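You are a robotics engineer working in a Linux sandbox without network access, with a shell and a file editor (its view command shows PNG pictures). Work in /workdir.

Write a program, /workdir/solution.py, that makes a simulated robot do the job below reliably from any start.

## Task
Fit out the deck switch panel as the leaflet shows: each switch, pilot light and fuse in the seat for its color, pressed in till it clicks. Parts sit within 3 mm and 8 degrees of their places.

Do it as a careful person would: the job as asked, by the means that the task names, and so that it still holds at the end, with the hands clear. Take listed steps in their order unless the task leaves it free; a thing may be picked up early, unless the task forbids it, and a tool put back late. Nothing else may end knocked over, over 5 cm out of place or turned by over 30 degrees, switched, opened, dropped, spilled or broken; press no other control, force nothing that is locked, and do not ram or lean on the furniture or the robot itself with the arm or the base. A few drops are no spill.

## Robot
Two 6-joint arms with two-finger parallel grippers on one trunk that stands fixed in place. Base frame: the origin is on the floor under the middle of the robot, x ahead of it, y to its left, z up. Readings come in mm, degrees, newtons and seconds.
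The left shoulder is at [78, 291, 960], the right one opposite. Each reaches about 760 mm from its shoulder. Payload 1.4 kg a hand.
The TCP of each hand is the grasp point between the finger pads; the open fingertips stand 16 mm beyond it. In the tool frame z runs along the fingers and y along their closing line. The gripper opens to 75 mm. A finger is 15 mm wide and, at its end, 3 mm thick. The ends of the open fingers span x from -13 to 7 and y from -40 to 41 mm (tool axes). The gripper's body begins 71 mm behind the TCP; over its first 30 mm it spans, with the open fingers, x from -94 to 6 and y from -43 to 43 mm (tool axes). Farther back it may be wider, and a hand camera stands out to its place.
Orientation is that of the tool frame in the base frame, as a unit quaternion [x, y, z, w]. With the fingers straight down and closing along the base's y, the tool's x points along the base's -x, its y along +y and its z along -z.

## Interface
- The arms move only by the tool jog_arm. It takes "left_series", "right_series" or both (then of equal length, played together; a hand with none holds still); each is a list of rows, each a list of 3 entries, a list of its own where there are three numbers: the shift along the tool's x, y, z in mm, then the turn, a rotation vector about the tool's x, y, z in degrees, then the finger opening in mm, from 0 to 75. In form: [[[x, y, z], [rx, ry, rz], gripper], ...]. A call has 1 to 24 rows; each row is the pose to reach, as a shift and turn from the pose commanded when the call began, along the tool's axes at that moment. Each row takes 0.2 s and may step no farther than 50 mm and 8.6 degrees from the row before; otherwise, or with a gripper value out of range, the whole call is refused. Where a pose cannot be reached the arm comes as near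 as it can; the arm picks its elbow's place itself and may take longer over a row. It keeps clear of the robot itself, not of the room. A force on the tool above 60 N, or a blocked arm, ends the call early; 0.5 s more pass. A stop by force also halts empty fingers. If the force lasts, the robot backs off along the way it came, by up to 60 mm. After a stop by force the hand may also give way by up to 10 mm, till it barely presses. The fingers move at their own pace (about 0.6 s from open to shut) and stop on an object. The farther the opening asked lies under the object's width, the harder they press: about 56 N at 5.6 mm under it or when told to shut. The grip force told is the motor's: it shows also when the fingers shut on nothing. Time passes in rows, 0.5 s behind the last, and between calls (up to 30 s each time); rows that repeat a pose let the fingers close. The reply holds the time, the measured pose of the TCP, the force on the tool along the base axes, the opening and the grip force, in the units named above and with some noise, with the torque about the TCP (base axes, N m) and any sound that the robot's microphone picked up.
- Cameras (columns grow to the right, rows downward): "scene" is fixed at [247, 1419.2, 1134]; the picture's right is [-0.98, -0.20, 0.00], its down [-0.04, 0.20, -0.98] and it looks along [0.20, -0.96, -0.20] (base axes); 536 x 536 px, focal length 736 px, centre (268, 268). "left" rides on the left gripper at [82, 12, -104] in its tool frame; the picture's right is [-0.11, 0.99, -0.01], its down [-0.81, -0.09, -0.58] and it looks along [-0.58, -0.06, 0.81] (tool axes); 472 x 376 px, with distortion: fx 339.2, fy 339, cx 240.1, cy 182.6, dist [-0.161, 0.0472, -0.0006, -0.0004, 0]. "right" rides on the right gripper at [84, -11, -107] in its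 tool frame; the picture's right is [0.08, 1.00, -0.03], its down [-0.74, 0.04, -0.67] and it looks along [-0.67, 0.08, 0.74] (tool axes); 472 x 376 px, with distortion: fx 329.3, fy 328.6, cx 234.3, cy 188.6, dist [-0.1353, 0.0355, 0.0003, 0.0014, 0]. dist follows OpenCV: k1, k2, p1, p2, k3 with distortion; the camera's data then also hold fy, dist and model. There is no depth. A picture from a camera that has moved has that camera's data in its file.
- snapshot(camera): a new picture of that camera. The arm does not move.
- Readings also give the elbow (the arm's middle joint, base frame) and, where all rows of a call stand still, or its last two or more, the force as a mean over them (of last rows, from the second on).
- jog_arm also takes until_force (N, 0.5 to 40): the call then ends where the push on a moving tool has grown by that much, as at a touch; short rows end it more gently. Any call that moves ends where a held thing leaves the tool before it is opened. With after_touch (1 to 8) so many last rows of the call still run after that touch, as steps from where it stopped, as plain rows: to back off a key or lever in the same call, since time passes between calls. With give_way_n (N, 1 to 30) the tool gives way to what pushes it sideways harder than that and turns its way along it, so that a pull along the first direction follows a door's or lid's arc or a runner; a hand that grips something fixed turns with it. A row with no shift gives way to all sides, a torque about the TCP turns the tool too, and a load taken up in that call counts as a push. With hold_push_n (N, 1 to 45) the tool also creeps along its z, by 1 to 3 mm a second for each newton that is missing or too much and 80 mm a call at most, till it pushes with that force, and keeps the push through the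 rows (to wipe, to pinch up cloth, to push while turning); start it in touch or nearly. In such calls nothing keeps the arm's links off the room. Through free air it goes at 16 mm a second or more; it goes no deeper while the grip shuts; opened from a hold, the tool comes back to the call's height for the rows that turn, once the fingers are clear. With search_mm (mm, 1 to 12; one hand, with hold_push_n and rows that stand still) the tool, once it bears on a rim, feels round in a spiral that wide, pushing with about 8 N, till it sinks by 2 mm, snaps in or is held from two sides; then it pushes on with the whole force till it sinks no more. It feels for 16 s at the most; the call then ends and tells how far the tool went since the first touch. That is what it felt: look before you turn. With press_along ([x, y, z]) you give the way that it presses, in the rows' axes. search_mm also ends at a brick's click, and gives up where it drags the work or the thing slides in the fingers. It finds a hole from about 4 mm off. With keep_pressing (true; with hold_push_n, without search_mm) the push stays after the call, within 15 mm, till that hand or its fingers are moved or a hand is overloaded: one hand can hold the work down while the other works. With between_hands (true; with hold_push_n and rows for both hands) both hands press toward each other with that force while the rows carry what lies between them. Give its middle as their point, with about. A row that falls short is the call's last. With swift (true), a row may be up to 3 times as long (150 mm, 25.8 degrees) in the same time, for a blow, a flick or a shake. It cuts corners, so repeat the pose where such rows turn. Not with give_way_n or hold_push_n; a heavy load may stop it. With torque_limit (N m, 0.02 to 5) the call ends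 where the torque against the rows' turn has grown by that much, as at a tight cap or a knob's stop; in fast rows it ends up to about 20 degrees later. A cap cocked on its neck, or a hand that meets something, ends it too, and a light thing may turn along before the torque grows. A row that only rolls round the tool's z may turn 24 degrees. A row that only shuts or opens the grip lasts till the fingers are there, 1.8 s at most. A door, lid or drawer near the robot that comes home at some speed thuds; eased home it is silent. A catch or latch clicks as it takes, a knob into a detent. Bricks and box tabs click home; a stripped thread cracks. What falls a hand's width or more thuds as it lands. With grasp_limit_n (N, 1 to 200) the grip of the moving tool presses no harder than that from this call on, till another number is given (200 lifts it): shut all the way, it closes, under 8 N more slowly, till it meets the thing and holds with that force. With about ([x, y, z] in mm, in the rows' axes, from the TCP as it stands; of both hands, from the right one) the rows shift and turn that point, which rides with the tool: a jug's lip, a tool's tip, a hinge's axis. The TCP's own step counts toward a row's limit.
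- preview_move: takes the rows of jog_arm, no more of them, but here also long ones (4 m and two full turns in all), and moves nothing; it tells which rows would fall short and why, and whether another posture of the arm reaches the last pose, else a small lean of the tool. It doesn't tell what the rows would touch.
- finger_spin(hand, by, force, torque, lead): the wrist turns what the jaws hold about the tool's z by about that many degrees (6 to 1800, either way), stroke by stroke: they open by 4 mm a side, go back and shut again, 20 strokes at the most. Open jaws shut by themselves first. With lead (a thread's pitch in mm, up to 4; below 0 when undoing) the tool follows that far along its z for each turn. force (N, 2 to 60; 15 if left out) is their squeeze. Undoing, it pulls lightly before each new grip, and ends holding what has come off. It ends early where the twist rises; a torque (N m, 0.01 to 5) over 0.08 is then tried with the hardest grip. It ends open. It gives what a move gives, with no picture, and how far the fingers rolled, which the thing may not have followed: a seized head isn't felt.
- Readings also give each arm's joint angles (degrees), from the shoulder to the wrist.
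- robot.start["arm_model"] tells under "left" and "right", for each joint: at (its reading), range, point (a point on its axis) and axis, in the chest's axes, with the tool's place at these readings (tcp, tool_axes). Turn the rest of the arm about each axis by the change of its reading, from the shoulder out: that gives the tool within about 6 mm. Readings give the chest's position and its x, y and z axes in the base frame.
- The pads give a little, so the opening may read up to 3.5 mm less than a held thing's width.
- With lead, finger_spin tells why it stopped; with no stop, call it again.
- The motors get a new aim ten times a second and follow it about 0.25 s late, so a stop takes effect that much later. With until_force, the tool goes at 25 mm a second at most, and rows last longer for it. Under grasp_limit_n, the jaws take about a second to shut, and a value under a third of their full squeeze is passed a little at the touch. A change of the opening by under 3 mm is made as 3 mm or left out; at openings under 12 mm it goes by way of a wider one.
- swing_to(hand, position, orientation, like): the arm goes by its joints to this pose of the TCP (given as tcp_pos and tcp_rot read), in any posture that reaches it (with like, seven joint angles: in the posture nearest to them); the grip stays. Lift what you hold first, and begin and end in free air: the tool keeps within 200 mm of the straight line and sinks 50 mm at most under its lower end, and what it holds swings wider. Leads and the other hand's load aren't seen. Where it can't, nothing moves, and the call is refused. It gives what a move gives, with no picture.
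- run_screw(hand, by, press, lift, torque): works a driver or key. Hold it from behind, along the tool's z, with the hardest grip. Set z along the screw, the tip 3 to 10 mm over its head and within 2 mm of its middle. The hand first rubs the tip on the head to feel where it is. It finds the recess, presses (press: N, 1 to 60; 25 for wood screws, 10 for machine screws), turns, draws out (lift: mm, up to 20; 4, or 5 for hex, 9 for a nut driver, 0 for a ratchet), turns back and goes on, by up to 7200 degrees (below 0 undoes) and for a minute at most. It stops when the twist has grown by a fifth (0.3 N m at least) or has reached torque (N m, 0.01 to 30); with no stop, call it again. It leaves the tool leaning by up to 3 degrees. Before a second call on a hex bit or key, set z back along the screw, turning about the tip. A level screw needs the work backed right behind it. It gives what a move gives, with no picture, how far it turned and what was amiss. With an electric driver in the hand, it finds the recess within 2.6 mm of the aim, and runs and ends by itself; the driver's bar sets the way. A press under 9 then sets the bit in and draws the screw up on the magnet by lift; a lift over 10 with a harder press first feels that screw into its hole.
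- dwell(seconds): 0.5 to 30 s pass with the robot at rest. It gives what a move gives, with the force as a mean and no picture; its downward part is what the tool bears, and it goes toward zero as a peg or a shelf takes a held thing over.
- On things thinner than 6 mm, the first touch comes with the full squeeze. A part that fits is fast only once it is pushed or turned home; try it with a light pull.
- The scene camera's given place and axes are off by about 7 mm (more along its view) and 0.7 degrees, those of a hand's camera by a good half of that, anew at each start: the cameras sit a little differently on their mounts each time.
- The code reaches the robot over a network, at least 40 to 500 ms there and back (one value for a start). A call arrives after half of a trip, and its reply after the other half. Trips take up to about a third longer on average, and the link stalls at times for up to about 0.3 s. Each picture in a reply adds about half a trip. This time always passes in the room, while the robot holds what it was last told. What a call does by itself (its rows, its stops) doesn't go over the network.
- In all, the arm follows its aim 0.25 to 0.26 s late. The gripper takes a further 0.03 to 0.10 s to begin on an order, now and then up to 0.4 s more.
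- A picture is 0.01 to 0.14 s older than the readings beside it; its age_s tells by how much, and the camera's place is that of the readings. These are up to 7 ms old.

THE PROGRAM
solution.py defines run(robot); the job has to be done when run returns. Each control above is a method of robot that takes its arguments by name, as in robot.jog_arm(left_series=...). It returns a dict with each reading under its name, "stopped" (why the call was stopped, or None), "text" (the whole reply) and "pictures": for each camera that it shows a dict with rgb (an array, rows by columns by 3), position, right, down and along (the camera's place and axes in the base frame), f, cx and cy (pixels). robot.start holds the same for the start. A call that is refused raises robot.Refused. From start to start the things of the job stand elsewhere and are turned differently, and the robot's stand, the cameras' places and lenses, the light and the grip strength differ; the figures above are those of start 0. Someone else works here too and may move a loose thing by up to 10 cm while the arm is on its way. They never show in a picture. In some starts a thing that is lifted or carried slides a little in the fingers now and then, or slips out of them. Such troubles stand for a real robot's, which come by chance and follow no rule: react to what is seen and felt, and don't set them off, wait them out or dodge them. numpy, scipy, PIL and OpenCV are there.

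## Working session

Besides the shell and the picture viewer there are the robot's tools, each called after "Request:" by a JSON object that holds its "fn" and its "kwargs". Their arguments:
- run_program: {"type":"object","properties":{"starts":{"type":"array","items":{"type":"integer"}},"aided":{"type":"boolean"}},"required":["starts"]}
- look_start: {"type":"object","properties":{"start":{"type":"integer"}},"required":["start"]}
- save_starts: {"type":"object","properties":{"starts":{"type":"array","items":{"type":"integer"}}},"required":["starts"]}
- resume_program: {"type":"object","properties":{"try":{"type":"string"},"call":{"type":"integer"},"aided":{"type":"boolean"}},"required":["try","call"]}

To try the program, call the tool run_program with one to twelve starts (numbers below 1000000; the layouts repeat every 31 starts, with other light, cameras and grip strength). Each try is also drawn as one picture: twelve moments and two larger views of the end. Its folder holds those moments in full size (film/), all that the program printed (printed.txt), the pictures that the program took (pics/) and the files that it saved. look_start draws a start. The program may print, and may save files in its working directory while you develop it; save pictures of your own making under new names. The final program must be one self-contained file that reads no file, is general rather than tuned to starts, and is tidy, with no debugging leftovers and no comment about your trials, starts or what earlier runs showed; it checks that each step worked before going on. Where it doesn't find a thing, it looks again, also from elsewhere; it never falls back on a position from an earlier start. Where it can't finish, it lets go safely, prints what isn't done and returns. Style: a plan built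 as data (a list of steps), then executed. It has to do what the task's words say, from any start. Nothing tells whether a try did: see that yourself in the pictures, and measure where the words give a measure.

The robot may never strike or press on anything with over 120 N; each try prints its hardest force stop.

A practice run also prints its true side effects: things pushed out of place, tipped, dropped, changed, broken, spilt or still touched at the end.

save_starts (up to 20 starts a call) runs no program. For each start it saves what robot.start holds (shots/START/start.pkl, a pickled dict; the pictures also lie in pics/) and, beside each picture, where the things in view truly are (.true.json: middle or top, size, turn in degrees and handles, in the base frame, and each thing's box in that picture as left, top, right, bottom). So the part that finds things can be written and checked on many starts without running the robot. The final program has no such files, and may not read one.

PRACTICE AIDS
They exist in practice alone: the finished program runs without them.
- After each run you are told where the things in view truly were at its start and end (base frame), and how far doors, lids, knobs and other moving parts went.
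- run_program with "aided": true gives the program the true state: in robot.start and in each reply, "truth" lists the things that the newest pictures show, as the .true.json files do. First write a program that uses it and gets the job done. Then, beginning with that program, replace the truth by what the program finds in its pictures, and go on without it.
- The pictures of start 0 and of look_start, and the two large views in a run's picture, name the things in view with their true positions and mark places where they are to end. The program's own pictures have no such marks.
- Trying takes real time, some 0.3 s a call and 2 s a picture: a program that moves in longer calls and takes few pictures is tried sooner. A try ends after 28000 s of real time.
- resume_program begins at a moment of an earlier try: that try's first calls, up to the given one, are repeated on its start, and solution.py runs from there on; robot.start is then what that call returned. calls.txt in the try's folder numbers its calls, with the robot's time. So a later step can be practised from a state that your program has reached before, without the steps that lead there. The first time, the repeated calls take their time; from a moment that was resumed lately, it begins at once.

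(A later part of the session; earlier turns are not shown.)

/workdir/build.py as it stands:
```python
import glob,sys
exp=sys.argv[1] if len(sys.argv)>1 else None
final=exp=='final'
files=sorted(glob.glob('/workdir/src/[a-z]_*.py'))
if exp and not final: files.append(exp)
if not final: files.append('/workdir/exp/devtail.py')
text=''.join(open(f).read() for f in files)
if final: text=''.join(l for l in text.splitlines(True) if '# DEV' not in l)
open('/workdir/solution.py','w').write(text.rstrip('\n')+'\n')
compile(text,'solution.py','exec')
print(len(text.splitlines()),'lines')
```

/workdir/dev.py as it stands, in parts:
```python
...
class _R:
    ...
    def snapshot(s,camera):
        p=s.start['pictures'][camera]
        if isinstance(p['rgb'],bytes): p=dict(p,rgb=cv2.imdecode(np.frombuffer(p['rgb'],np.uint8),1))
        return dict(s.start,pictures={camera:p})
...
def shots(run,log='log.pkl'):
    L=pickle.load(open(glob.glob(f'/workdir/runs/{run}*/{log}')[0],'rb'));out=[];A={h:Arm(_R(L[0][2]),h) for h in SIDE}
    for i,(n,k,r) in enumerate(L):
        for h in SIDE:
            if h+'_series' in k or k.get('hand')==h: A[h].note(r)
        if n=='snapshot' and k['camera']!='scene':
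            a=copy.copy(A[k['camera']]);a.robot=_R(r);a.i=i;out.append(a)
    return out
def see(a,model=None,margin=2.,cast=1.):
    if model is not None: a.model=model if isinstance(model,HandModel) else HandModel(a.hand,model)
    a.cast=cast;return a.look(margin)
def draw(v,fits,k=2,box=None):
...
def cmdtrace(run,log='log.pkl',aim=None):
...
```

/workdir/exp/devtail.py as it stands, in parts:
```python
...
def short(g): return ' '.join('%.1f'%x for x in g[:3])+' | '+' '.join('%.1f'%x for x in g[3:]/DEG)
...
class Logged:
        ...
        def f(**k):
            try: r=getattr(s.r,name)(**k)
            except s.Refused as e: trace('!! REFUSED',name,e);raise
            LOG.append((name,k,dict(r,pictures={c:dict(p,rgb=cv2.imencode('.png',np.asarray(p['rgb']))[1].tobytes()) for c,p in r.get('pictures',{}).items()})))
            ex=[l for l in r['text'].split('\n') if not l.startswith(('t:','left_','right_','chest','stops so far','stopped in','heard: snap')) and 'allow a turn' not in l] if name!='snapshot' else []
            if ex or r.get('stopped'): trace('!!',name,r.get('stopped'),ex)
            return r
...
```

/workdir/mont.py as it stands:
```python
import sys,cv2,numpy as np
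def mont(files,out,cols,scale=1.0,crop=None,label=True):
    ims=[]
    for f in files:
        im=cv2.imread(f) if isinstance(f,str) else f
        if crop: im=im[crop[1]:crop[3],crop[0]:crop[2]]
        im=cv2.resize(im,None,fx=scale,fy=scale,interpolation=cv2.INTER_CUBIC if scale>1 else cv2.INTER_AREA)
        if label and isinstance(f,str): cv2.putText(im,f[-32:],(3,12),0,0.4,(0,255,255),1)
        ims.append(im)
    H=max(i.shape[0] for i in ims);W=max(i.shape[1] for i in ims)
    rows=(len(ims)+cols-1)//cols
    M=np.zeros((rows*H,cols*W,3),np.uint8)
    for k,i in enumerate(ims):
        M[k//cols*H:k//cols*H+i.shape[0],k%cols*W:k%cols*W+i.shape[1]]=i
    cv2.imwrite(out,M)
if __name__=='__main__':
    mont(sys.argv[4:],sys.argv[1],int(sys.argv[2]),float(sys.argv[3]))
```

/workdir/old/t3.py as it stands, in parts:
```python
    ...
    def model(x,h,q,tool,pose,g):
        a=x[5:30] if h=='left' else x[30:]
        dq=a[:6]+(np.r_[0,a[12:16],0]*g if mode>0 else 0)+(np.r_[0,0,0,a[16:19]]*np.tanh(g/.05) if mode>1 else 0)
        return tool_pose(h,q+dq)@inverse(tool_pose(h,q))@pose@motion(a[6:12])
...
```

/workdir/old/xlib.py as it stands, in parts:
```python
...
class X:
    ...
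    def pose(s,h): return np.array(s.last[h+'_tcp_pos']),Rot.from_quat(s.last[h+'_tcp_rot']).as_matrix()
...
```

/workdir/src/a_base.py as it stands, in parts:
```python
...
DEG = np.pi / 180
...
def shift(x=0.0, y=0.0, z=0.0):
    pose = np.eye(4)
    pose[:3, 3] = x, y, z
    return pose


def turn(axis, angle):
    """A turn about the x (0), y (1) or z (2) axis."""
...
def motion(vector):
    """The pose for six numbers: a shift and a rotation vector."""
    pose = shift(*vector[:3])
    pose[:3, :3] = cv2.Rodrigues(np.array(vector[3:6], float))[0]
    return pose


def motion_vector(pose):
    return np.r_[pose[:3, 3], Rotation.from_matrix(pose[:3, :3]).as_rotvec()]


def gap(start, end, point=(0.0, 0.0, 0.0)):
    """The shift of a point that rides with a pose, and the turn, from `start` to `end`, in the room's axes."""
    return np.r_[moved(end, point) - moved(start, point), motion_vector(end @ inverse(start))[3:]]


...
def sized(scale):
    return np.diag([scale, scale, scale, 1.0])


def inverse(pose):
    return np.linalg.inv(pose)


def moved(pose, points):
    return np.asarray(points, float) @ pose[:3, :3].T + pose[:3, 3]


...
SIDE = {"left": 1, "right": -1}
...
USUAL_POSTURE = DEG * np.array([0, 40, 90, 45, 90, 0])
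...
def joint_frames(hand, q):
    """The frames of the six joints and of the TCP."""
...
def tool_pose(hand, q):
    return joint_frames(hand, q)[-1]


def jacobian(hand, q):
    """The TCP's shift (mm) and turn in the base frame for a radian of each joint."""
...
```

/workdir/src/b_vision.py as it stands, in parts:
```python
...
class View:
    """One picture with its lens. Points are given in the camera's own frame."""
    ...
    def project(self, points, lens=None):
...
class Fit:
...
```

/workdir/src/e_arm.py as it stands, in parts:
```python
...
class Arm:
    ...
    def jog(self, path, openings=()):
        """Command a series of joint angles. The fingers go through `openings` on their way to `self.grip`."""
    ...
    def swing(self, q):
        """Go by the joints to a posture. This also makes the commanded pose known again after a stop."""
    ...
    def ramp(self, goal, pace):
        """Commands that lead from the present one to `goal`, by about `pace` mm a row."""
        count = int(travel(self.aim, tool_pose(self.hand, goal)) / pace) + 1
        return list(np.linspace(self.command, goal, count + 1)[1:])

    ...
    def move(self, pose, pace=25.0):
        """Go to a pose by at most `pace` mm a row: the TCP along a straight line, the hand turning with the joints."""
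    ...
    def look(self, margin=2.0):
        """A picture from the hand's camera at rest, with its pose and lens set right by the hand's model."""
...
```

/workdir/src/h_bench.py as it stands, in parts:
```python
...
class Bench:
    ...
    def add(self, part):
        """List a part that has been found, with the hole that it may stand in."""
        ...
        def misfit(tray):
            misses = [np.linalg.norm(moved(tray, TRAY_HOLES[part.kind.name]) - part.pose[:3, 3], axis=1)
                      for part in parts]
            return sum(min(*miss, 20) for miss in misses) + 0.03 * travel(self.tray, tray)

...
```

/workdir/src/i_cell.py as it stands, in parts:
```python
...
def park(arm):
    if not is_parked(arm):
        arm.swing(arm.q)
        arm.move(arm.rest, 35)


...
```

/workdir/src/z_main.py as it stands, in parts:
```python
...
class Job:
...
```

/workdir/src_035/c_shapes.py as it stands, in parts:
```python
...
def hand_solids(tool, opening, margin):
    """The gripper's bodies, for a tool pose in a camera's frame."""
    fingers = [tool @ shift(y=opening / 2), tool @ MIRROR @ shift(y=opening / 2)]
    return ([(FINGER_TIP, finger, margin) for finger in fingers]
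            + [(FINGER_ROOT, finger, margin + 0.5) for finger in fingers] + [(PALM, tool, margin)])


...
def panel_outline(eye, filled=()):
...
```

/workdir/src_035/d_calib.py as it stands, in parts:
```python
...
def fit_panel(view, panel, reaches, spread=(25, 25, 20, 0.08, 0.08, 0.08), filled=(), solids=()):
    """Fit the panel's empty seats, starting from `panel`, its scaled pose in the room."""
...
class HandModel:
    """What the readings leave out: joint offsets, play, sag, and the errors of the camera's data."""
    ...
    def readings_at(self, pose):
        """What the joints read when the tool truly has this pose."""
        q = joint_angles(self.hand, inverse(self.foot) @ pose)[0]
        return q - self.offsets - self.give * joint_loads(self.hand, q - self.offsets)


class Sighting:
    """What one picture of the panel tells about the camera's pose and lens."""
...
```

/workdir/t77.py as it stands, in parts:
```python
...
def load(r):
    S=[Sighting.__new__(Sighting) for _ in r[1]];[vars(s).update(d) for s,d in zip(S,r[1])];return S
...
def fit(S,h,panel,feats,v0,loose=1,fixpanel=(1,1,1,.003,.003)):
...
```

```bash
cd /workdir && cat > t81.py <<'E'
exec(open('/workdir/t78.py').read().split("if __name__=='__main__':\n    r=")[0])
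r=[r for r in R if r[0].endswith('150')][0];h='right';S=[s for s in load(r) if s.hand==h];panel=r[3].copy();panel[:3]=566.1,65,787.4
U=HandModel.SPREAD/np.r_[[DEG]*11,1,1,1,[DEG]*3,[1]*8,DEG,DEG]
for fp in ((30,30,30,.05,.003),(30,30,30,.05,.1)):
    c=fit(S,h,panel,[],r[2][h],1,fp);print(round(c[0]),c[1]*U,c[2]*fp*[1,1,1,57.3,100],c[4])
for s in S:
    cam=Bench(panel).panel@inverse(sized(panel[4])@s.pose)@sized(1);cam2=Bench(panel).frame@inverse(sized(panel[4])@s.pose@sized(1/panel[4]))
    print(s.i,s.read_pose[:3,3].round(),short(gap(s.read_pose,cam2)),np.linalg.norm(s.pose[:3,0]).round(4))
E
python t81.py
```

```text
1543 [-0.   0.  -1.8  9.4  0.6  0.1  0.   0.  -0.  -0.2  0.3  2.9  0.6 10.4  0.2  0.1 -0.1 -0.1 -4.  -0.5  2.   0.  -0.1 -0.   0.   1.1  0.4] [ 9.7  0.8 -4.5 -0.6  0.7] [17.6  7.6 10.1  5.6 12.2  7.2  7.9  6.9  5.7  7.6 11.6  7.3  5.9  5.3 13.2  6.2  7.4  7.1]
1537 [-0.  -0.  -1.8  9.3  0.6  0.1  0.   0.  -0.  -0.3  0.3  3.   0.2 10.1  0.2  0.1 -0.1 -0.2 -4.  -0.5  1.8  0.  -0.1 -0.   0.1  1.1  0.4] [10.   1.  -5.  -0.6  0.9] [17.4  7.6 10.2  5.6 12.   7.1  8.   6.9  5.7  7.8 11.5  7.5  6.   5.3 13.3  6.1  7.4  7.1]
52 [355. -14. 978.] 2.7 -11.0 -0.7 | -4.8 6.3 0.2 1.0
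54 [391. -84. 891.] 8.3 -6.3 -4.9 | -4.4 6.1 0.0 1.0
59 [ 298. -117.  864.] 10.9 -10.1 -7.7 | -4.0 5.8 0.3 1.0
61 [292.  85. 865.] 15.5 -22.0 -6.0 | -6.0 4.0 0.1 1.0
64 [ 540. -197.  892.] -9.9 3.2 -9.7 | -2.3 7.5 -0.0 1.0
66 [ 389. -185.  896.] 3.1 -4.5 -9.1 | -2.9 6.7 -0.1 1.0
68 [360.  34. 916.] 13.5 -14.1 -2.4 | -5.3 5.5 0.2 1.0
70 [491. -47. 864.] -4.3 -3.7 -8.2 | -4.7 6.5 0.1 1.0
72 [349. -42. 892.] 11.6 -13.3 -6.7 | -4.6 5.8 0.2 1.0
74 [ 432. -169.  860.] 5.2 -1.2 -7.3 | -2.7 7.0 0.2 1.0
76 [ 439. -178.  919.] 3.5 -2.9 -6.1 | -3.4 6.8 -0.1 1.0
79 [289. 162. 865.] 17.1 -23.6 -6.5 | -6.5 3.6 0.5 1.0
81 [287.  17. 893.] 12.8 -19.0 -6.0 | -5.5 4.9 0.6 1.0
83 [408.  27. 866.] 9.9 -11.2 -5.7 | -5.0 5.6 0.4 1.0
85 [ 494. -112.  919.] -7.3 -0.1 -5.3 | -4.3 6.7 0.2 1.0
87 [ 339. -151.  919.] 9.2 -6.9 -3.3 | -4.0 6.3 0.1 1.0
89 [ 335. -159.  898.] 6.3 -5.5 -7.1 | -3.7 6.3 0.2 1.0
91 [296.  90. 919.] 17.2 -19.5 -2.5 | -5.9 4.8 0.3 1.0
```

```bash
cd /workdir && cat > t82.py <<'E'
exec(open('/workdir/dev.py').read())
np.set_printoptions(precision=1,linewidth=220)
for i,h,n,c,q,T,r in cmdtrace('037_start150'):
    if 49<i<100: print(i,h[0],n,(q-c)/DEG,r[h+'_contact_force'],r.get('chest position'),r[h+'_elbow'],T[:3,3].round())
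E
python t82.py; ls runs/037_start150/film | head -30
```

```text
50 r 24 [-0.3 -0.6  0.5 -0.5 -0.7 -0.4] [-2.8, -3.6, -1.7] [0.0, -0.2, 959.9] [213.8, -190.9, 1163.1] [446. -35. 914.]
51 r 9 [-0.3 -0.6  0.3  0.1 -0.4 -0.4] [-1.8, -0.9, 1.1] [0.0, -0.2, 959.9] [237.0, -158.9, 1125.0] [465.  15. 910.]
53 r 15 [ 0.2  1.  -0.5  0.6  0.4  0.3] [1.9, 1.5, -0.3] [0.0, -0.2, 959.9] [202.1, -195.9, 1172.9] [473.  16. 860.]
55 r 24 [-0.4 -0.7  0.3 -0.1 -0.8 -0.5] [-0.1, -0.5, -0.3] [0.0, -0.2, 959.9] [187.9, -111.8, 1123.0] [423.  89. 884.]
56 r 1 [-0.4 -0.7  0.3 -0.2 -0.8 -0.5] [-0.5, -2.2, -0.1] [0.0, -0.2, 959.9] [187.9, -111.8, 1123.0] [423.  89. 884.]
58 r 19 [ 0.3  0.7 -0.4  0.5  0.5  0.6] [1.4, 2.3, 0.1] [0.0, -0.2, 959.9] [130.1, -247.9, 1215.1] [418. -60. 862.]
60 r 11 [-0.3 -0.7  0.8 -0.7 -0.7 -0.4] [-1.0, -2.0, 0.1] [0.0, -0.2, 959.9] [174.0, -144.0, 1159.1] [425.  88. 855.]
62 r 24 [ 0.3 -0.7  0.6  0.4  0.5  0.4] [-2.9, 0.1, -0.1] [0.0, -0.2, 959.9] [257.9, -237.0, 1146.0] [574. -68. 880.]
63 r 1 [ 0.3 -0.7  0.6  0.4  0.5  0.4] [-3.1, 0.1, 0.4] [0.0, -0.2, 959.9] [257.9, -237.0, 1146.0] [574. -68. 880.]
65 r 11 [-0.4  0.9 -0.3  0.2 -0.6 -0.5] [2.2, 0.8, -0.2] [0.0, -0.2, 959.9] [143.1, -259.1, 1213.9] [422. -57. 887.]
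67 r 17 [-0.2 -0.8  0.8 -0.7 -0.3 -0.5] [-1.3, -1.8, -0.7] [0.0, -0.2, 959.9] [212.0, -146.9, 1138.0] [475.  94. 885.]
69 r 17 [ 0.3 -0.6 -0.5  0.5  0.5  0.5] [-0.9, -1.2, 0.9] [0.0, -0.2, 959.9] [243.9, -171.0, 1125.7] [523.  82. 857.]
71 r 17 [-0.2  0.9 -0.4  0.4 -0.5 -0.7] [0.7, 1.2, 0.1] [0.0, -0.2, 959.9] [168.1, -206.8, 1193.8] [468.  18. 888.]
73 r 11 [ 0.2 -0.6  0.4  0.3  0.3  0.3] [-2.1, -0.2, 0.1] [0.0, -0.2, 959.9] [203.9, -237.1, 1186.0] [516. -65. 854.]
75 r 11 [-0.2  0.1  1.  -0.9  0.5  0.5] [-0.4, -1.0, -0.5] [0.0, -0.2, 959.9] [193.9, -231.9, 1190.0] [472. -54. 883.]
77 r 24 [-0.3 -0.8  0.6  0.  -0.7 -0.4] [0.5, -1.1, -0.3] [0.0, -0.2, 959.9] [186.1, -90.9, 1100.0] [422. 167. 853.]
78 r 1 [-0.3 -0.8  0.6  0.  -0.7 -0.4] [-0.4, -1.2, 0.5] [0.0, -0.2, 959.9] [186.1, -90.9, 1100.0] [422. 167. 853.]
80 r 11 [ 0.2  0.8 -0.3  0.2  0.2  0.2] [0.6, 1.9, -0.3] [0.0, -0.2, 959.9] [150.0, -195.9, 1195.9] [420.  21. 884.]
82 r 11 [ 0.3 -0.6  0.2 -0.   0.5  0.4] [-2.6, -1.9, -0.5] [0.0, -0.2, 959.9] [219.9, -155.0, 1136.9] [528.  86. 865.]
84 r 18 [ 0.2 -0.4  0.1  0.   0.1  0.2] [-3.6, -1.6, 0.5] [0.0, -0.2, 959.9] [247.0, -189.0, 1135.2] [528.  13. 884.]
86 r 11 [-0.2  0.9 -0.7  0.8 -0.4 -0.4] [1.5, -0.5, -0.3] [0.0, -0.2, 959.9] [144.1, -245.0, 1211.0] [421. -50. 887.]
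88 r 7 [ 0.3  0.7 -0.5  0.7  0.5 -0.3] [1.0, 0.5, -0.6] [0.0, -0.2, 959.9] [120.1, -264.0, 1218.9] [419. -56. 894.]
90 r 18 [-0.2 -0.6  0.2 -0.1 -0.3 -0.4] [-0.4, -1.8, -0.2] [0.0, -0.2, 959.9] [190.2, -137.0, 1145.0] [424.  98. 883.]
93 r 24 [ 0.3 -0.4  1.  -0.6  0.4  0.3] [0.0, 1.2, -2.4] [0.0, -0.2, 959.9] [59.1, -298.9, 1223.2] [ 285. -404.  959.]
94 r 3 [ 0.1 -0.5  0.8 -0.6  0.2  0.2] [-1.7, 0.4, -0.7] [0.0, -0.2, 959.9] [59.1, -298.9, 1223.2] [ 284. -407.  960.]
96 l 8 [-0.2 -0.6  0.7  0.3  0.5 -0.4] [-2.2, -0.7, -0.7] [0.0, -0.2, 959.9] [158.1, 334.9, 1209.9] [342. 416. 926.]
98 l 10 [-0.1 -0.7  0.8 -0.4  0.7 -0.2] [-3.1, -0.4, -1.0] [0.0, -0.2, 959.9] [241.0, 362.0, 1161.0] [471. 446. 906.]
00_0s.png
01_371s.png
02_1324s.png
03_2467s.png
04_4131s.png
05_6244s.png
06_9422s.png
07_12183s.png
08_14965s.png
09_17459s.png
10_21442s.png
11_26261s.png
```

View /workdir/runs/037_start150/film.png

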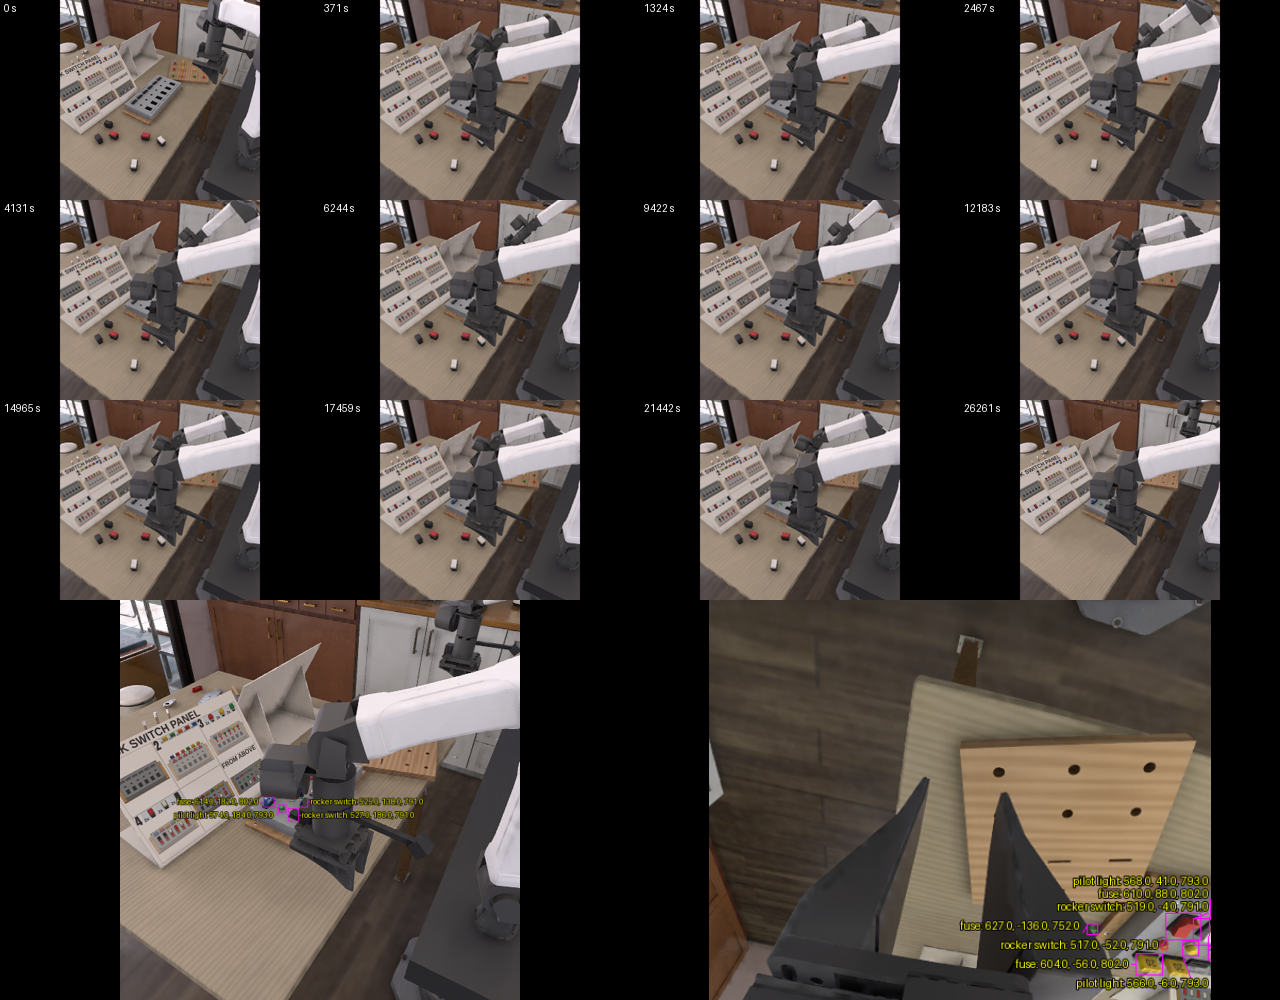

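```bash
cd /workdir && cp -r src src_037 && cat > exp/c1.py <<'E'


def run(robot):
    job = Job(robot)
    for arm in job.arms.values():
        arm.swing(arm.model.readings_at(arm.rest))
    arm = job.arms["right"]
    Q = DEG * np.array([[39, 51, 46, 65, 99, 27], [36, 36, 90, 17, 84, -9], [27, 30, 93, 27, 69, -41], [31, 49, 61, 39, 70, -38],
                        [27, 30, 93, 27, 69, -41], [18, 45, 72, 28, 57, -46], [31, 49, 61, 39, 70, -38], [45, 48, 64, 33, 101, 20],
                        [39, 51, 46, 65, 99, 27], [51, 45, 66, 42, 114, 50], [49, 26, 102, 15, 122, 43], [33, 18, 111, 15, 83, -13]])
    arm.move(shift(0, 0, -10) @ tool_pose("right", Q[0]))
    for a, b in zip(Q, Q[1:]):
        for q in np.linspace(a, b, 7)[:-1]:
            arm.jog(arm.ramp(q, 15) + [q] * 3)
            arm.look()
    park(arm)
E
python build.py exp/c1.py
```

```text
2072 lines
```

Request:
{"fn": "run_program", "kwargs": {"starts": [150], "aided": true}}

```text
start 150: the program ran to its end; ended at 196 s after 138 calls; force stops 0; side effects: none; picture: runs/038_start150/film.png
truly, at the start (base frame, mm): rocker switch middle [651.0, 344.0, 764.0], turned -81.0 degrees; pilot light middle [443.0, -212.0, 766.0], turned -39.0 degrees; fuse middle [622.0, -303.0, 770.0], turned 112.0 degrees; rocker switch middle [631.0, 431.0, 764.0], turned 67.0 degrees; pilot light middle [500.0, -352.0, 766.0], turned -64.0 degrees; fuse middle [593.0, -233.0, 770.0], turned 112.0 degrees; rocker switch middle [423.0, 459.0, 764.0], turned 27.0 degrees; pilot light middle [420.0, -303.0, 766.0], turned 33.0 degrees; fuse middle [513.0, -183.0, 770.0], turned 112.0 degrees; rocker switch middle [461.0, 320.0, 764.0], turned -72.0 degrees; pilot light middle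 [391.0, -232.0, 766.0], turned -59.0 degrees; fuse middle [565.0, -162.0, 770.0], turned -65.0 degrees; rocker switch middle [387.0, 309.0, 764.0], turned -111.0 degrees; pilot light middle [471.0, -282.0, 766.0], turned -20.0 degrees; fuse middle [570.0, -324.0, 770.0], turned 112.0 degrees; rocker switch middle [586.0, 383.0, 764.0], turned -87.0 degrees
truly, at the end (base frame, mm): rocker switch middle [651.0, 344.0, 764.0], turned -81.0 degrees; pilot light middle [443.0, -212.0, 766.0], turned -39.0 degrees; fuse middle [622.0, -303.0, 770.0], turned 112.0 degrees; rocker switch middle [631.0, 431.0, 764.0], turned 67.0 degrees; pilot light middle [500.0, -352.0, 766.0], turned -64.0 degrees; fuse middle [593.0, -233.0, 770.0], turned 112.0 degrees; rocker switch middle [423.0, 459.0, 764.0], turned 27.0 degrees; pilot light middle [420.0, -303.0, 766.0], turned 33.0 degrees; fuse middle [513.0, -183.0, 770.0], turned 112.0 degrees; rocker switch middle [461.0, 320.0, 764.0], turned -72.0 degrees; pilot light middle [391.0, -232.0, 766.0], turned -59.0 degrees; rocker switch middle [387.0, 309.0, 764.0], turned -111.0 degrees; pilot light middle [471.0, -282.0, 766.0], turned -20.0 degrees; fuse middle [570.0, -324.0, 770.0], turned 112.0 degrees; rocker switch middle [586.0, 383.0, 764.0], turned -87.0 degrees; pilot light middle [448.0, -373.0, 766.0], turned -5.0 degrees
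real 148 s cpu 2
```

```bash
cd /workdir && cat > t83.py <<'E'
exec(open('/workdir/t78.py').read().split("if __name__=='__main__':\n    r=")[0])
r=[r for r in R if r[0].endswith('150')][0];h='right';panel=r[3].copy();m=HandModel(h,r[2][h]);S=[]
for a in shots('038_start150'):
    v=see(a,m,4);f=max((fit_panel(v,Bench(panel).panel@shift(*o),(14,10,6,4,2,2)) for o in itertools.product((-10,0,10),repeat=2)),key=lambda f:f.matched-.5*f.seen)
    s=Sighting(h,v,f);s.i=a.i;s.share=f.share;S.append(s)
    cam=Bench(panel).frame@inverse(sized(panel[4])@s.pose@sized(1/panel[4]));rt=tool_pose(h,s.q);g=gap(rt,cam@inverse(s.read_pose)@rt);Z=turn(2,-s.q[0])[:3,:3]
    print(s.i,'%.2f'%f.share,*(s.q/DEG).round().astype(int),'|',short(np.r_[g[:3],Z@g[3:]]))
pickle.dump([vars(s) for s in S],open('sw.pkl','wb'))
E
python t83.py
```

```text
6 0.98 39 52 46 65 99 27 | -1.1 -15.2 -13.5 | 0.2 8.4 0.3
8 0.98 39 50 53 57 97 21 | -0.5 -12.2 -14.3 | 0.0 8.3 0.4
10 0.96 38 47 60 49 94 15 | 2.1 -11.3 -15.6 | -0.0 8.2 0.3
12 0.95 38 44 68 41 92 9 | 4.4 -10.4 -16.4 | -0.0 8.1 0.4
14 0.98 37 42 75 33 89 3 | 5.8 -9.5 -17.6 | -0.1 8.0 0.3
16 0.96 37 40 82 26 87 -3 | 5.8 -8.6 -18.6 | -0.1 7.8 0.3
18 0.96 36 37 89 18 85 -8 | 5.2 -7.5 -19.9 | -0.1 7.8 0.3
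20 0.97 35 36 90 18 82 -14 | 4.5 -6.4 -19.7 | -0.1 7.7 0.2
22 0.96 33 35 90 20 80 -19 | 3.5 -5.4 -19.2 | -0.1 7.7 0.2
24 0.98 32 34 91 22 77 -24 | 2.6 -4.6 -18.9 | -0.1 7.7 0.3
26 0.98 30 33 92 23 74 -30 | 1.5 -3.4 -18.2 | -0.1 7.6 0.3
28 0.98 29 32 92 25 72 -35 | 0.5 -2.6 -18.1 | -0.1 7.6 0.2
30 0.98 27 31 92 26 70 -40 | -0.3 -1.8 -17.6 | -0.1 7.6 0.3
32 0.97 28 32 88 28 69 -40 | 0.8 -4.1 -16.6 | -0.1 7.5 -0.0
34 0.97 28 36 83 30 69 -40 | -1.0 -4.2 -16.8 | -0.2 7.6 0.0
36 0.98 29 39 78 32 69 -40 | -2.9 -4.1 -17.1 | -0.2 7.7 -0.0
38 0.98 29 42 72 35 69 -39 | -4.9 -4.5 -17.6 | -0.3 7.8 -0.0
40 0.98 30 45 67 36 70 -39 | -6.7 -4.5 -18.0 | -0.3 7.8 0.0
42 0.98 31 48 62 38 70 -38 | -8.4 -4.6 -18.4 | -0.3 7.9 -0.0
44 0.98 31 47 66 37 70 -38 | -9.1 -2.6 -19.0 | -0.3 8.1 0.3
46 0.96 30 44 71 35 70 -39 | -6.5 -2.4 -18.4 | -0.2 7.9 0.2
48 0.97 29 40 77 33 70 -39 | -4.4 -2.4 -17.9 | -0.2 7.9 0.3
50 0.98 29 37 82 32 70 -40 | -3.0 -2.0 -17.7 | -0.2 7.8 0.2
52 0.97 28 34 87 30 70 -40 | -1.2 -2.1 -17.4 | -0.1 7.7 0.3
54 0.98 27 31 92 28 69 -41 | -0.5 -1.9 -17.0 | -0.1 7.6 0.2
56 0.96 26 32 90 27 67 -42 | -0.9 -0.5 -16.6 | -0.1 7.6 0.3
58 0.96 24 34 86 27 66 -43 | -3.1 0.5 -17.0 | -0.1 7.6 0.3
60 0.96 23 37 83 27 64 -43 | -5.1 1.7 -17.5 | -0.1 7.7 0.2
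62 0.96 21 39 80 27 62 -44 | -6.6 2.2 -17.9 | -0.2 7.8 0.2
64 0.94 20 42 76 28 60 -45 | -8.5 3.3 -18.5 | -0.1 7.9 0.2
66 0.93 18 44 73 28 58 -46 | -9.9 4.4 -18.7 | -0.2 7.9 0.2
68 0.94 20 45 71 29 59 -45 | -8.8 0.5 -19.0 | -0.1 7.9 -0.0
70 0.95 22 45 69 31 61 -44 | -8.8 -0.5 -18.6 | -0.2 7.9 -0.0
72 0.96 24 46 67 33 63 -42 | -9.1 -1.6 -18.7 | -0.2 7.9 -0.0
74 0.97 26 47 65 35 65 -41 | -9.1 -2.6 -18.5 | -0.2 7.9 -0.0
76 0.97 29 48 64 37 67 -40 | -8.9 -3.4 -18.4 | -0.3 8.0 -0.0
78 0.99 31 48 62 39 70 -38 | -8.8 -4.3 -18.4 | -0.3 8.0 0.0
80 0.98 33 48 62 38 75 -29 | -6.0 -6.0 -18.6 | -0.3 8.0 0.0
82 0.99 35 48 62 37 80 -19 | -2.8 -7.8 -18.7 | -0.2 8.1 0.0
84 0.98 38 48 62 37 85 -9 | 0.3 -9.6 -18.4 | -0.1 8.1 0.1
86 0.98 40 48 62 36 90 0 | 3.6 -11.5 -18.9 | -0.1 8.0 0.1
88 0.94 42 48 63 35 95 10 | 6.9 -13.7 -18.7 | 0.0 8.0 0.1
90 0.95 45 48 64 33 101 20 | 11.4 -16.1 -18.9 | 0.1 7.9 0.2
92 0.95 44 48 61 38 100 21 | 7.3 -13.3 -17.7 | 0.0 7.9 0.5
94 0.96 43 49 58 44 100 22 | 5.0 -13.2 -16.4 | 0.0 8.0 0.5
96 0.96 42 49 56 48 100 23 | 3.3 -12.7 -15.7 | 0.0 8.1 0.5
98 0.96 41 50 52 54 100 24 | 1.0 -12.5 -14.7 | 0.0 8.2 0.6
100 0.99 40 50 51 58 99 25 | -0.1 -12.9 -13.9 | -0.0 8.3 0.5
102 0.99 39 50 46 65 99 27 | -2.1 -12.6 -12.5 | 0.1 8.4 0.5
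104 0.97 41 50 49 62 101 30 | 1.9 -16.1 -13.0 | 0.2 8.4 0.1
106 0.96 43 50 53 57 103 34 | 5.7 -17.8 -14.0 | 0.2 8.1 0.3
108 0.96 45 49 55 55 106 38 | 9.0 -19.0 -14.0 | 0.2 8.1 0.2
110 0.97 47 48 60 50 108 42 | 13.2 -20.8 -14.5 | 0.3 7.8 0.3
112 0.99 49 47 63 46 111 46 | 14.1 -21.5 -14.9 | 0.2 7.8 0.2
114 0.99 51 46 66 42 114 50 | 15.2 -22.6 -15.3 | 0.2 7.7 0.3
116 0.99 51 42 72 38 115 49 | 13.6 -20.6 -15.9 | 0.2 7.6 0.4
118 1.00 51 40 77 34 116 48 | 13.2 -19.4 -16.2 | 0.1 7.5 0.6
120 0.99 50 36 84 29 118 47 | 13.1 -19.1 -16.5 | 0.1 7.5 0.6
122 0.98 50 33 89 25 119 46 | 13.4 -18.3 -17.0 | 0.1 7.5 0.6
124 0.96 50 30 96 20 120 44 | 13.7 -17.9 -17.2 | 0.1 7.4 0.6
126 0.96 49 27 102 16 121 43 | 13.7 -17.8 -17.7 | 0.1 7.4 0.6
128 0.95 47 25 104 15 116 34 | 12.5 -15.8 -18.4 | 0.1 7.5 0.5
130 0.93 44 24 104 15 110 25 | 11.9 -13.9 -19.0 | -0.0 7.4 0.4
132 0.96 41 23 106 14 103 15 | 10.4 -11.7 -19.4 | -0.1 7.4 0.3
134 0.97 39 21 108 15 96 6 | 9.1 -9.8 -19.3 | -0.1 7.5 0.3
136 0.99 36 20 109 15 90 -3 | 7.2 -8.2 -19.3 | -0.0 7.5 0.3
```

```bash
cd /workdir && cat > t84.py <<'E'
exec(open('/workdir/t77.py').read().split("if __name__")[0])
U=np.r_[[DEG]*11,1,1,1,[DEG]*3,[1]*8,DEG,DEG]
class B(HandModel):
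    alpha,beta,L=1,0,999
    def correction(s,q,loads):
        T0=tool_pose(s.hand,q);T1=tool_pose(s.hand,q+s.offsets+s.beta*s.give*loads*[0,1,1,1,1,1]);T2=tool_pose(s.hand,q+s.offsets+s.give*loads)
        c=np.clip(s.alpha*(T0[:3,3]-T1[:3,3])+(1-s.alpha)*s.c0,-s.L,s.L)
        return shift(*s.p0)@motion(np.r_[s.values[22:],0])@shift(*c-s.p0)@T2@inverse(T0)
def mk(h,v,**k):
    m=B(h,v);m.p0=tool_pose(h,USUAL_POSTURE)[:3,3];m.c0=m.p0-tool_pose(h,USUAL_POSTURE+m.offsets)[:3,3];vars(m).update(k);return m
SP=HandModel.SPREAD.copy();SP[:3]=2*DEG
def fitB(S,h,panel,v0,free={},fixed={},SP=SP,fixpanel=(3,3,3,.01,.01),nf=8):
    n=len(SP)
    def res(x):
        m=mk(h,HandModel.USUAL+x[:n]*SP,**fixed,**{k:a+b*c for (k,(a,b)),c in zip(free.items(),x[n+5:])});p=panel+x[n:n+5]*fixpanel
        return np.r_[np.concatenate([s.misfit(m,p) for s in S]),x]
    r=least_squares(res,np.r_[(v0-HandModel.USUAL)/SP,np.zeros(5+len(free))],max_nfev=nf)
    return round(2*r.cost),(HandModel.USUAL+r.x[:n]*SP)/U,{k:round(float(a+b*c),2) for (k,(a,b)),c in zip(free.items(),r.x[n+5:])},r.x[n:n+5]*fixpanel*[1,1,1,57.3,100]
if __name__=='__main__':
    np.set_printoptions(precision=2)
    r=[r for r in R if r[0].endswith('150')][0];h='right';S=[s for s in load(r) if s.hand==h]+load((0,pickle.load(open('sw.pkl','rb'))[::3]));panel=r[3].copy();panel[:3]=569,65.5,789.4
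    v0=HandModel.USUAL.copy();v0[1:4]=DEG*np.array([2.5,2.5,3])
    for free,fixed in (({},dict(alpha=0)),({},{}),(dict(L=(30,10)),{}),(dict(L=(30,10),alpha=(1,.3),beta=(.5,1)),{})): print(*fitB(S,h,panel,v0,free,fixed,nf=15),flush=True)
E
time python t84.py
```

```text
3248 [ 0.67  0.09 -2.01  9.79  0.46  0.24  0.09  0.1   0.02 -0.06  0.59  2.34  2.11  8.08  0.66  0.17 -0.09 -0.52 -3.79 -0.44  0.48  0.   -1.34 -0.08  2.96  1.34 -1.04] {} [ 1.34  0.08 -2.96  0.13  1.68]
5449 [  0.2   -5.39  -8.7   20.08   0.72   0.05   0.12   0.03   0.21   1.24   0.88   5.88 -24.56  17.74   0.8    0.15  -0.01  -1.64  -3.44   0.16  -3.01   0.     0.37  -7.3   10.96   1.04  -0.21] {} [ -0.37   7.3  -10.96  -0.38   4.77]
4068 [ -0.33   1.87   1.55   4.65   0.31  -0.24   0.13   0.01   0.07   0.34   0.35   3.75 -11.59  14.45   0.22   0.31   0.21  -0.14  -4.    -0.47   1.99   0.    -1.61  -9.3    4.56   0.92  -0.96] {'L': 25.67} [ 1.61  9.3  -4.56 -0.34  4.12]
3101 [-0.22  2.55 -2.35  8.06  0.26  0.32  0.12  0.02  0.05  0.26  0.43  0.97 -6.31 10.42  0.31  0.23  0.04 -0.17 -3.42 -0.48  1.63  0.    0.15 -5.45  0.7   0.93 -1.18] {'L': 14.7, 'alpha': 0.63, 'beta': 1.61} [-0.15  5.45 -0.7  -0.71  3.06]
real	0m15.309s
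user	0m19.378s
sys	0m0.071s
```

```bash
cd /workdir && cat > t85.py <<'E'
exec(open('/workdir/t84.py').read().split("if __name__=='__main__':\n    np.set")[0])
np.set_printoptions(precision=2)
r=[r for r in R if r[0].endswith('150')][0];h='right';S=[s for s in load(r) if s.hand==h]+load((0,pickle.load(open('sw.pkl','rb'))));panel=r[3].copy();panel[:3]=569,65.5,789.4
# per-axis fits: which components does the usual model explain?
def resid(s,m,p):
    cam=Bench(p).panel@inverse(sized(p[4])@s.pose);ex=m.correction(s.q,s.loads)@s.read_pose@m.mount
    return gap(Bench(p).frame,ex@inverse(cam)@Bench(p).frame)
n=len(SP)
for name,w in (('all',[1,1,1]),('yz',[0,1,1]),('xz',[1,0,1])):
    W=np.r_[np.array(w)/.6,[1/(.12*DEG)]*3]
    def res(x): 
        m=HandModel(h,HandModel.USUAL+x[:n]*SP);return np.r_[np.concatenate([resid(s,m,panel)*W for s in S]),x]
    f=least_squares(res,np.zeros(n),max_nfev=10);m=HandModel(h,HandModel.USUAL+f.x*SP);E=np.array([resid(s,m,panel) for s in S])
    print(name,round(2*f.cost),m.values/U,E.std(0)/np.r_[1,1,1,[DEG]*3])
    if name=='yz': Ex=E[:,0];pickle.dump((np.array([s.q for s in S]),Ex,m.values),open('ex.pkl','wb'))
print(Ex.round(1).tolist())
E
time python t85.py
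```

```text
all 2950 [ 0.63 -0.04 -2.54 10.55  0.34  0.29  0.08  0.15  0.04 -0.11  0.54  2.43  6.55  9.02  0.68  0.04 -0.12  0.   -0.   -0.   -0.    0.    0.28  2.07  3.62  1.71 -1.66] [2.76 1.67 0.66 0.14 0.14 0.11]
yz 542 [ 0.65 -0.81  0.96  7.65  0.29  0.24  0.15  0.12  0.04 -0.36  0.67  0.21 10.56  5.5   0.44 -0.06 -0.07  0.    0.   -0.   -0.   -0.    0.    5.39 -1.3   1.13 -1.  ] [4.38 0.53 0.75 0.12 0.14 0.1 ]
xz 1789 [ 0.05 -0.48 -6.22 14.53  0.34 -0.19  0.15  0.16  0.04 -0.33  0.77  1.21 14.16  6.75  0.46  0.29  0.08 -0.    0.    0.   -0.    0.    0.01  0.   -3.22  1.47 -1.46] [2.29 3.37 0.69 0.16 0.12 0.1 ]
[16.0, 0.0, -0.1, 1.4, 8.8, -0.7, 2.1, 7.8, 1.1, -0.3, -0.3, 1.6, 1.7, 0.9, 11.2, 0.4, 0.5, 1.5, 14.3, 12.5, 7.5, 4.4, 2.0, 1.2, 1.2, 0.7, 0.5, 0.3, 0.2, 0.0, -0.2, -0.0, 2.0, 4.2, 6.5, 8.5, 10.5, 10.2, 6.7, 4.5, 2.7, 0.9, -0.1, 0.3, 2.4, 4.4, 5.8, 7.9, 9.5, 9.6, 9.9, 10.3, 10.5, 10.7, 11.0, 10.1, 8.9, 7.9, 6.5, 5.0, 2.3, 4.4, 6.5, 8.2, 10.5, 11.5, 13.8, 11.8, 8.6, 5.9, 2.4, 2.3, 1.9, 2.4, 2.2, 2.0, 1.6, 1.4, 1.6, 1.6, 0.6, 0.5, 0.2, 0.4]
real	0m12.573s
user	0m14.667s
sys	0m0.060s
```

```bash
cd /workdir && cat > t86.py <<'E'
exec(open('/workdir/dev.py').read())
Q,E,v=pickle.load(open('ex.pkl','rb'));h='right';k=E>3.2
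F=np.array([joint_frames(h,q) for q in Q])
def reg(name,X):
    X=np.c_[X,np.ones(len(X))];c=np.linalg.lstsq(X[k],E[k],rcond=None)[0];print(name,c,'rms %.2f'%(X@c-E)[k].std(),'inner max %.1f'%(X@c)[~k].max())
for j in range(1,7):
    reg('link%d x'%j,np.c_[F[:,j,0,3],F[:,j,0,:3]] if j>1 else F[:,j,0,:3])
    reg('pos%d'%j,F[:,j,:3,3])
reg('q',Q/DEG)
reg('Jx',np.array([jacobian(h,q)[0] for q in Q])*DEG)
reg('Jx4',np.array([jacobian(h,q)[0,:4] for q in Q])*DEG)
E
python t86.py
```

```text
link1 x [-16.79  -4.38  59.57 -19.78] rms 1.78 inner max 7.6
pos1 [2.33 1.49 0.27 0.  ] rms 2.82 inner max 9.3
link2 x [  0.17  28.82   4.42  10.76 -28.94] rms 0.74 inner max 4.4
pos2 [  0.09  -0.02  -0.2  210.45] rms 1.71 inner max 10.3
link3 x [  0.24  48.49  -1.04 -50.4  -42.12] rms 0.93 inner max 5.3
pos3 [   0.19    0.07    0.09 -172.59] rms 0.94 inner max 3.5
link4 x [   0.01 -267.79 -242.31  130.75 -379.71] rms 2.48 inner max 10.4
pos4 [   0.18    0.06    0.17 -253.45] rms 1.11 inner max 4.0
link5 x [  0.11 -12.96   3.71 -28.45 -35.73] rms 1.60 inner max 7.3
pos5 [   0.18    0.06    0.17 -253.45] rms 1.11 inner max 4.0
link6 x [  0.11 -17.63   3.71 -46.1  -35.73] rms 1.60 inner max 7.3
pos6 [   0.07    0.04    0.26 -262.8 ] rms 1.95 inner max 9.0
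q [-0.04 -0.13 -0.49  0.06 -0.29  0.05 68.26] rms 0.65 inner max 4.9
Jx [ 11.   -13.38  21.88  -1.73  18.61 -17.87  87.86] rms 0.80 inner max 5.6
Jx4 [  3.88 -20.85  16.62 -13.98  23.72] rms 1.41 inner max 7.0
```

```bash
cd /workdir && cat > t87.py <<'E'
exec(open('/workdir/dev.py').read())
Q,E,v0=pickle.load(open('ex.pkl','rb'));h='right';E=E[18:]
S=shots('038_start150');print(S[0].robot.start['truth'][0]);print({t.get('name') for t in S[0].robot.start['truth']})
np.set_printoptions(precision=1)
for a,e in list(zip(S,E))[::3]:
    v=see(a,v0,3);out=[]
    for t in a.robot.start['truth']:
        b=t.get('box') or t.get('boxes',{}).get('right');c=t.get('middle')
        if b and c and t['name'] in('fuse','rocker switch') and min(b)>2 and b[2]<469 and b[3]<373:
            p=moved(inverse(v.pose),c);d=np.array([b[0]+b[2],b[1]+b[3]])/2-v.project(p);j=v.project(moved(inverse(v.pose),np.add(c,[1,0,0])))-v.project(p)
            out.append((t['name'][0],round(float(d@j/(j@j)),1)))
    print(a.i,round(e,1),out[:7],[t.get('middle') or t.get('top') for t in a.robot.start['truth'] if 'panel' in t['name']])
E
python t87.py | cut -c1-250
```

```text
{'name': 'rocker switch', 'centre': [651.0, 344.0, 764.0], 'size': [25.0, 37.0, 33.0], 'yaw': -81.0, 'tilt': 0, 'foot_top_z': [747.0, 780.0]}
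{'pilot light', 'fuse', 'rocker switch'}
6 14.3 [] []
12 4.4 [] []
18 1.2 [] []
24 0.3 [] []
30 -0.2 [] []
36 4.2 [] []
42 10.5 [] []
48 4.5 [] []
54 -0.1 [] []
60 4.4 [] []
66 9.5 [] []
72 10.3 [] []
78 11.0 [] []
84 7.9 [] []
90 2.3 [] []
96 8.2 [] []
102 13.8 [] []
108 5.9 [] []
114 1.9 [] []
120 2.0 [] []
126 1.6 [] []
132 0.5 [] []
```

```bash
cd /workdir && cat > t88.py <<'E'
exec(open('/workdir/t78.py').read().split("if __name__=='__main__':\n    r=")[0])
Q,E,v0=pickle.load(open('ex.pkl','rb'));h='right';r=[r for r in R if r[0].endswith('150')][0];panel=r[3].copy();panel[:3]=569,65.5,789.4
S={a.i:a for a in shots('038_start150')};ims=[]
for i in (18,6,30,42):
    a=S[i];v=see(a,v0,3);f=Fit(None,inverse(v.pose)@Bench(panel).panel);rows=panel_outline(inverse(f.pose)[:3,3]);f.debug=rows,None,np.ones(len(rows),bool),None
    g=Fit(None,inverse(v.pose));c=np.array([t['centre'] for t in a.robot.start['truth']]);c=np.vstack([c+[0,0,z] for z in range(-10,15,3)]);g.debug=c,None,np.zeros(len(c),bool),None
    ims.append(draw(v,[f,g],1.5))
mont(ims,'v/a.png',2)
E
python t88.py
```

```text
(no output)
```

View /workdir/v/a.png

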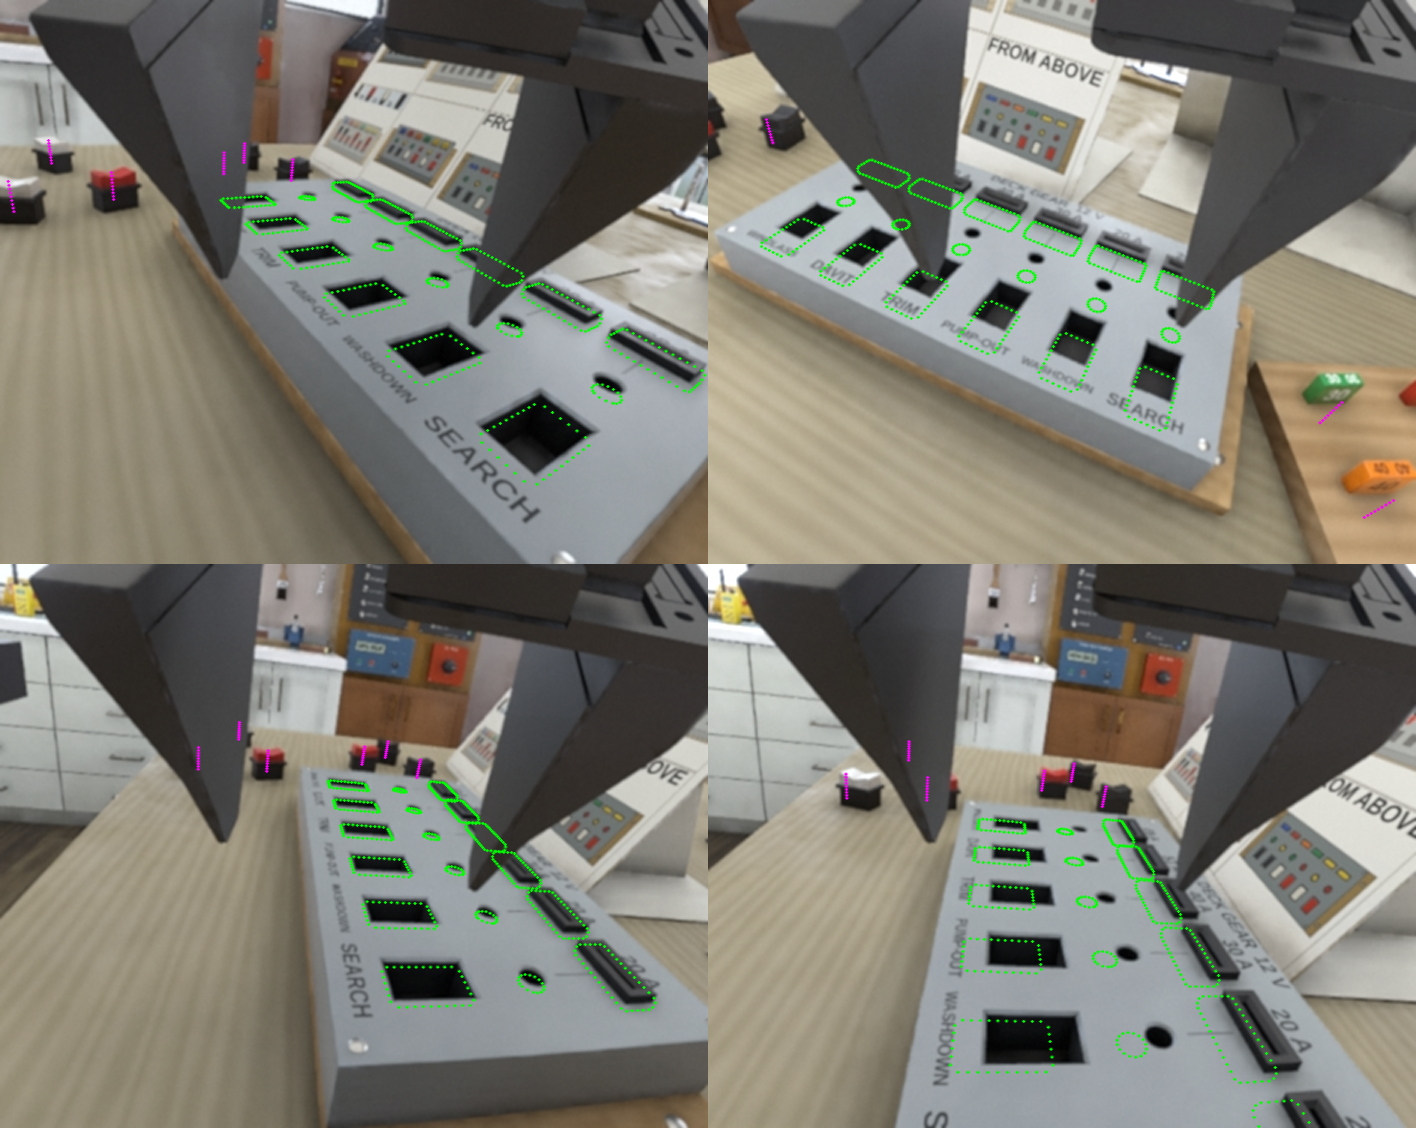

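```bash
cd /workdir && cat > t89.py <<'E'
exec(open('/workdir/dev.py').read())
R=pickle.load(open('cal.pkl','rb'));out=[]
for run,S,M,p in R:
    A={a.i:a for a in shots(run)}
    for h in SIDE:
        V=[see(A[s['i']],M[h],0) for s in S if s['hand']==h];a=A[[s['i'] for s in S if s['hand']==h][-1]]
        cam=motion(np.mean([motion_vector(inverse(tool_pose(h,v.q))@v.read_pose) for v in V],axis=0))
        pic=dict(a.robot.snapshot(h)['pictures'][h],rgb=np.median([v.rgb for v in V],axis=0))
        out.append(dict(run=run,h=h,pic=pic,cam=cam,values=M[h],opening=a.opening))
    del A
pickle.dump(out,open('fing.pkl','wb'))
E
python t89.py; cat > t90.py <<'E'
exec(open('/workdir/dev.py').read())
F=pickle.load(open('fing.pkl','rb'));print(sorted({f['opening'] for f in F}))
def fv(f):
    v=View(f['pic']);m=HandModel(f['h'],f['values']);v.lens=v.read_lens+m.lens;return v,inverse(f['cam']@m.mount)
if __name__=='__main__':
  ims=[]
  for f in F[50:62]:
    v,T=fv(f);k=3;im=cv2.resize(v.rgb[...,::-1].astype(np.uint8),None,fx=k,fy=k,interpolation=cv2.INTER_CUBIC);c=[]
    for s,P,_ in hand_solids(T,f['opening'],0)[:2]:
        for e,_,_ in s.edges: a,b=((v.project(moved(P,e))+.5)*k-.5).astype(int);cv2.line(im,tuple(a),tuple(b),(0,255,0),1)
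        c.append(cv2.getRectSubPix(im,(110,200),tuple(v.project(moved(P,[0,1,8]))*k))[::-1,::-1])
    im=np.hstack(c[::-1]).copy();cv2.putText(im,f['run'][9:]+f['h'][0],(3,190),0,.6,(0,255,255),2);ims.append(im)
  mont(ims,'v/a.png',6)
E
python t90.py
```

```text
[74.9, 75.0, 75.1, 75.2]
```

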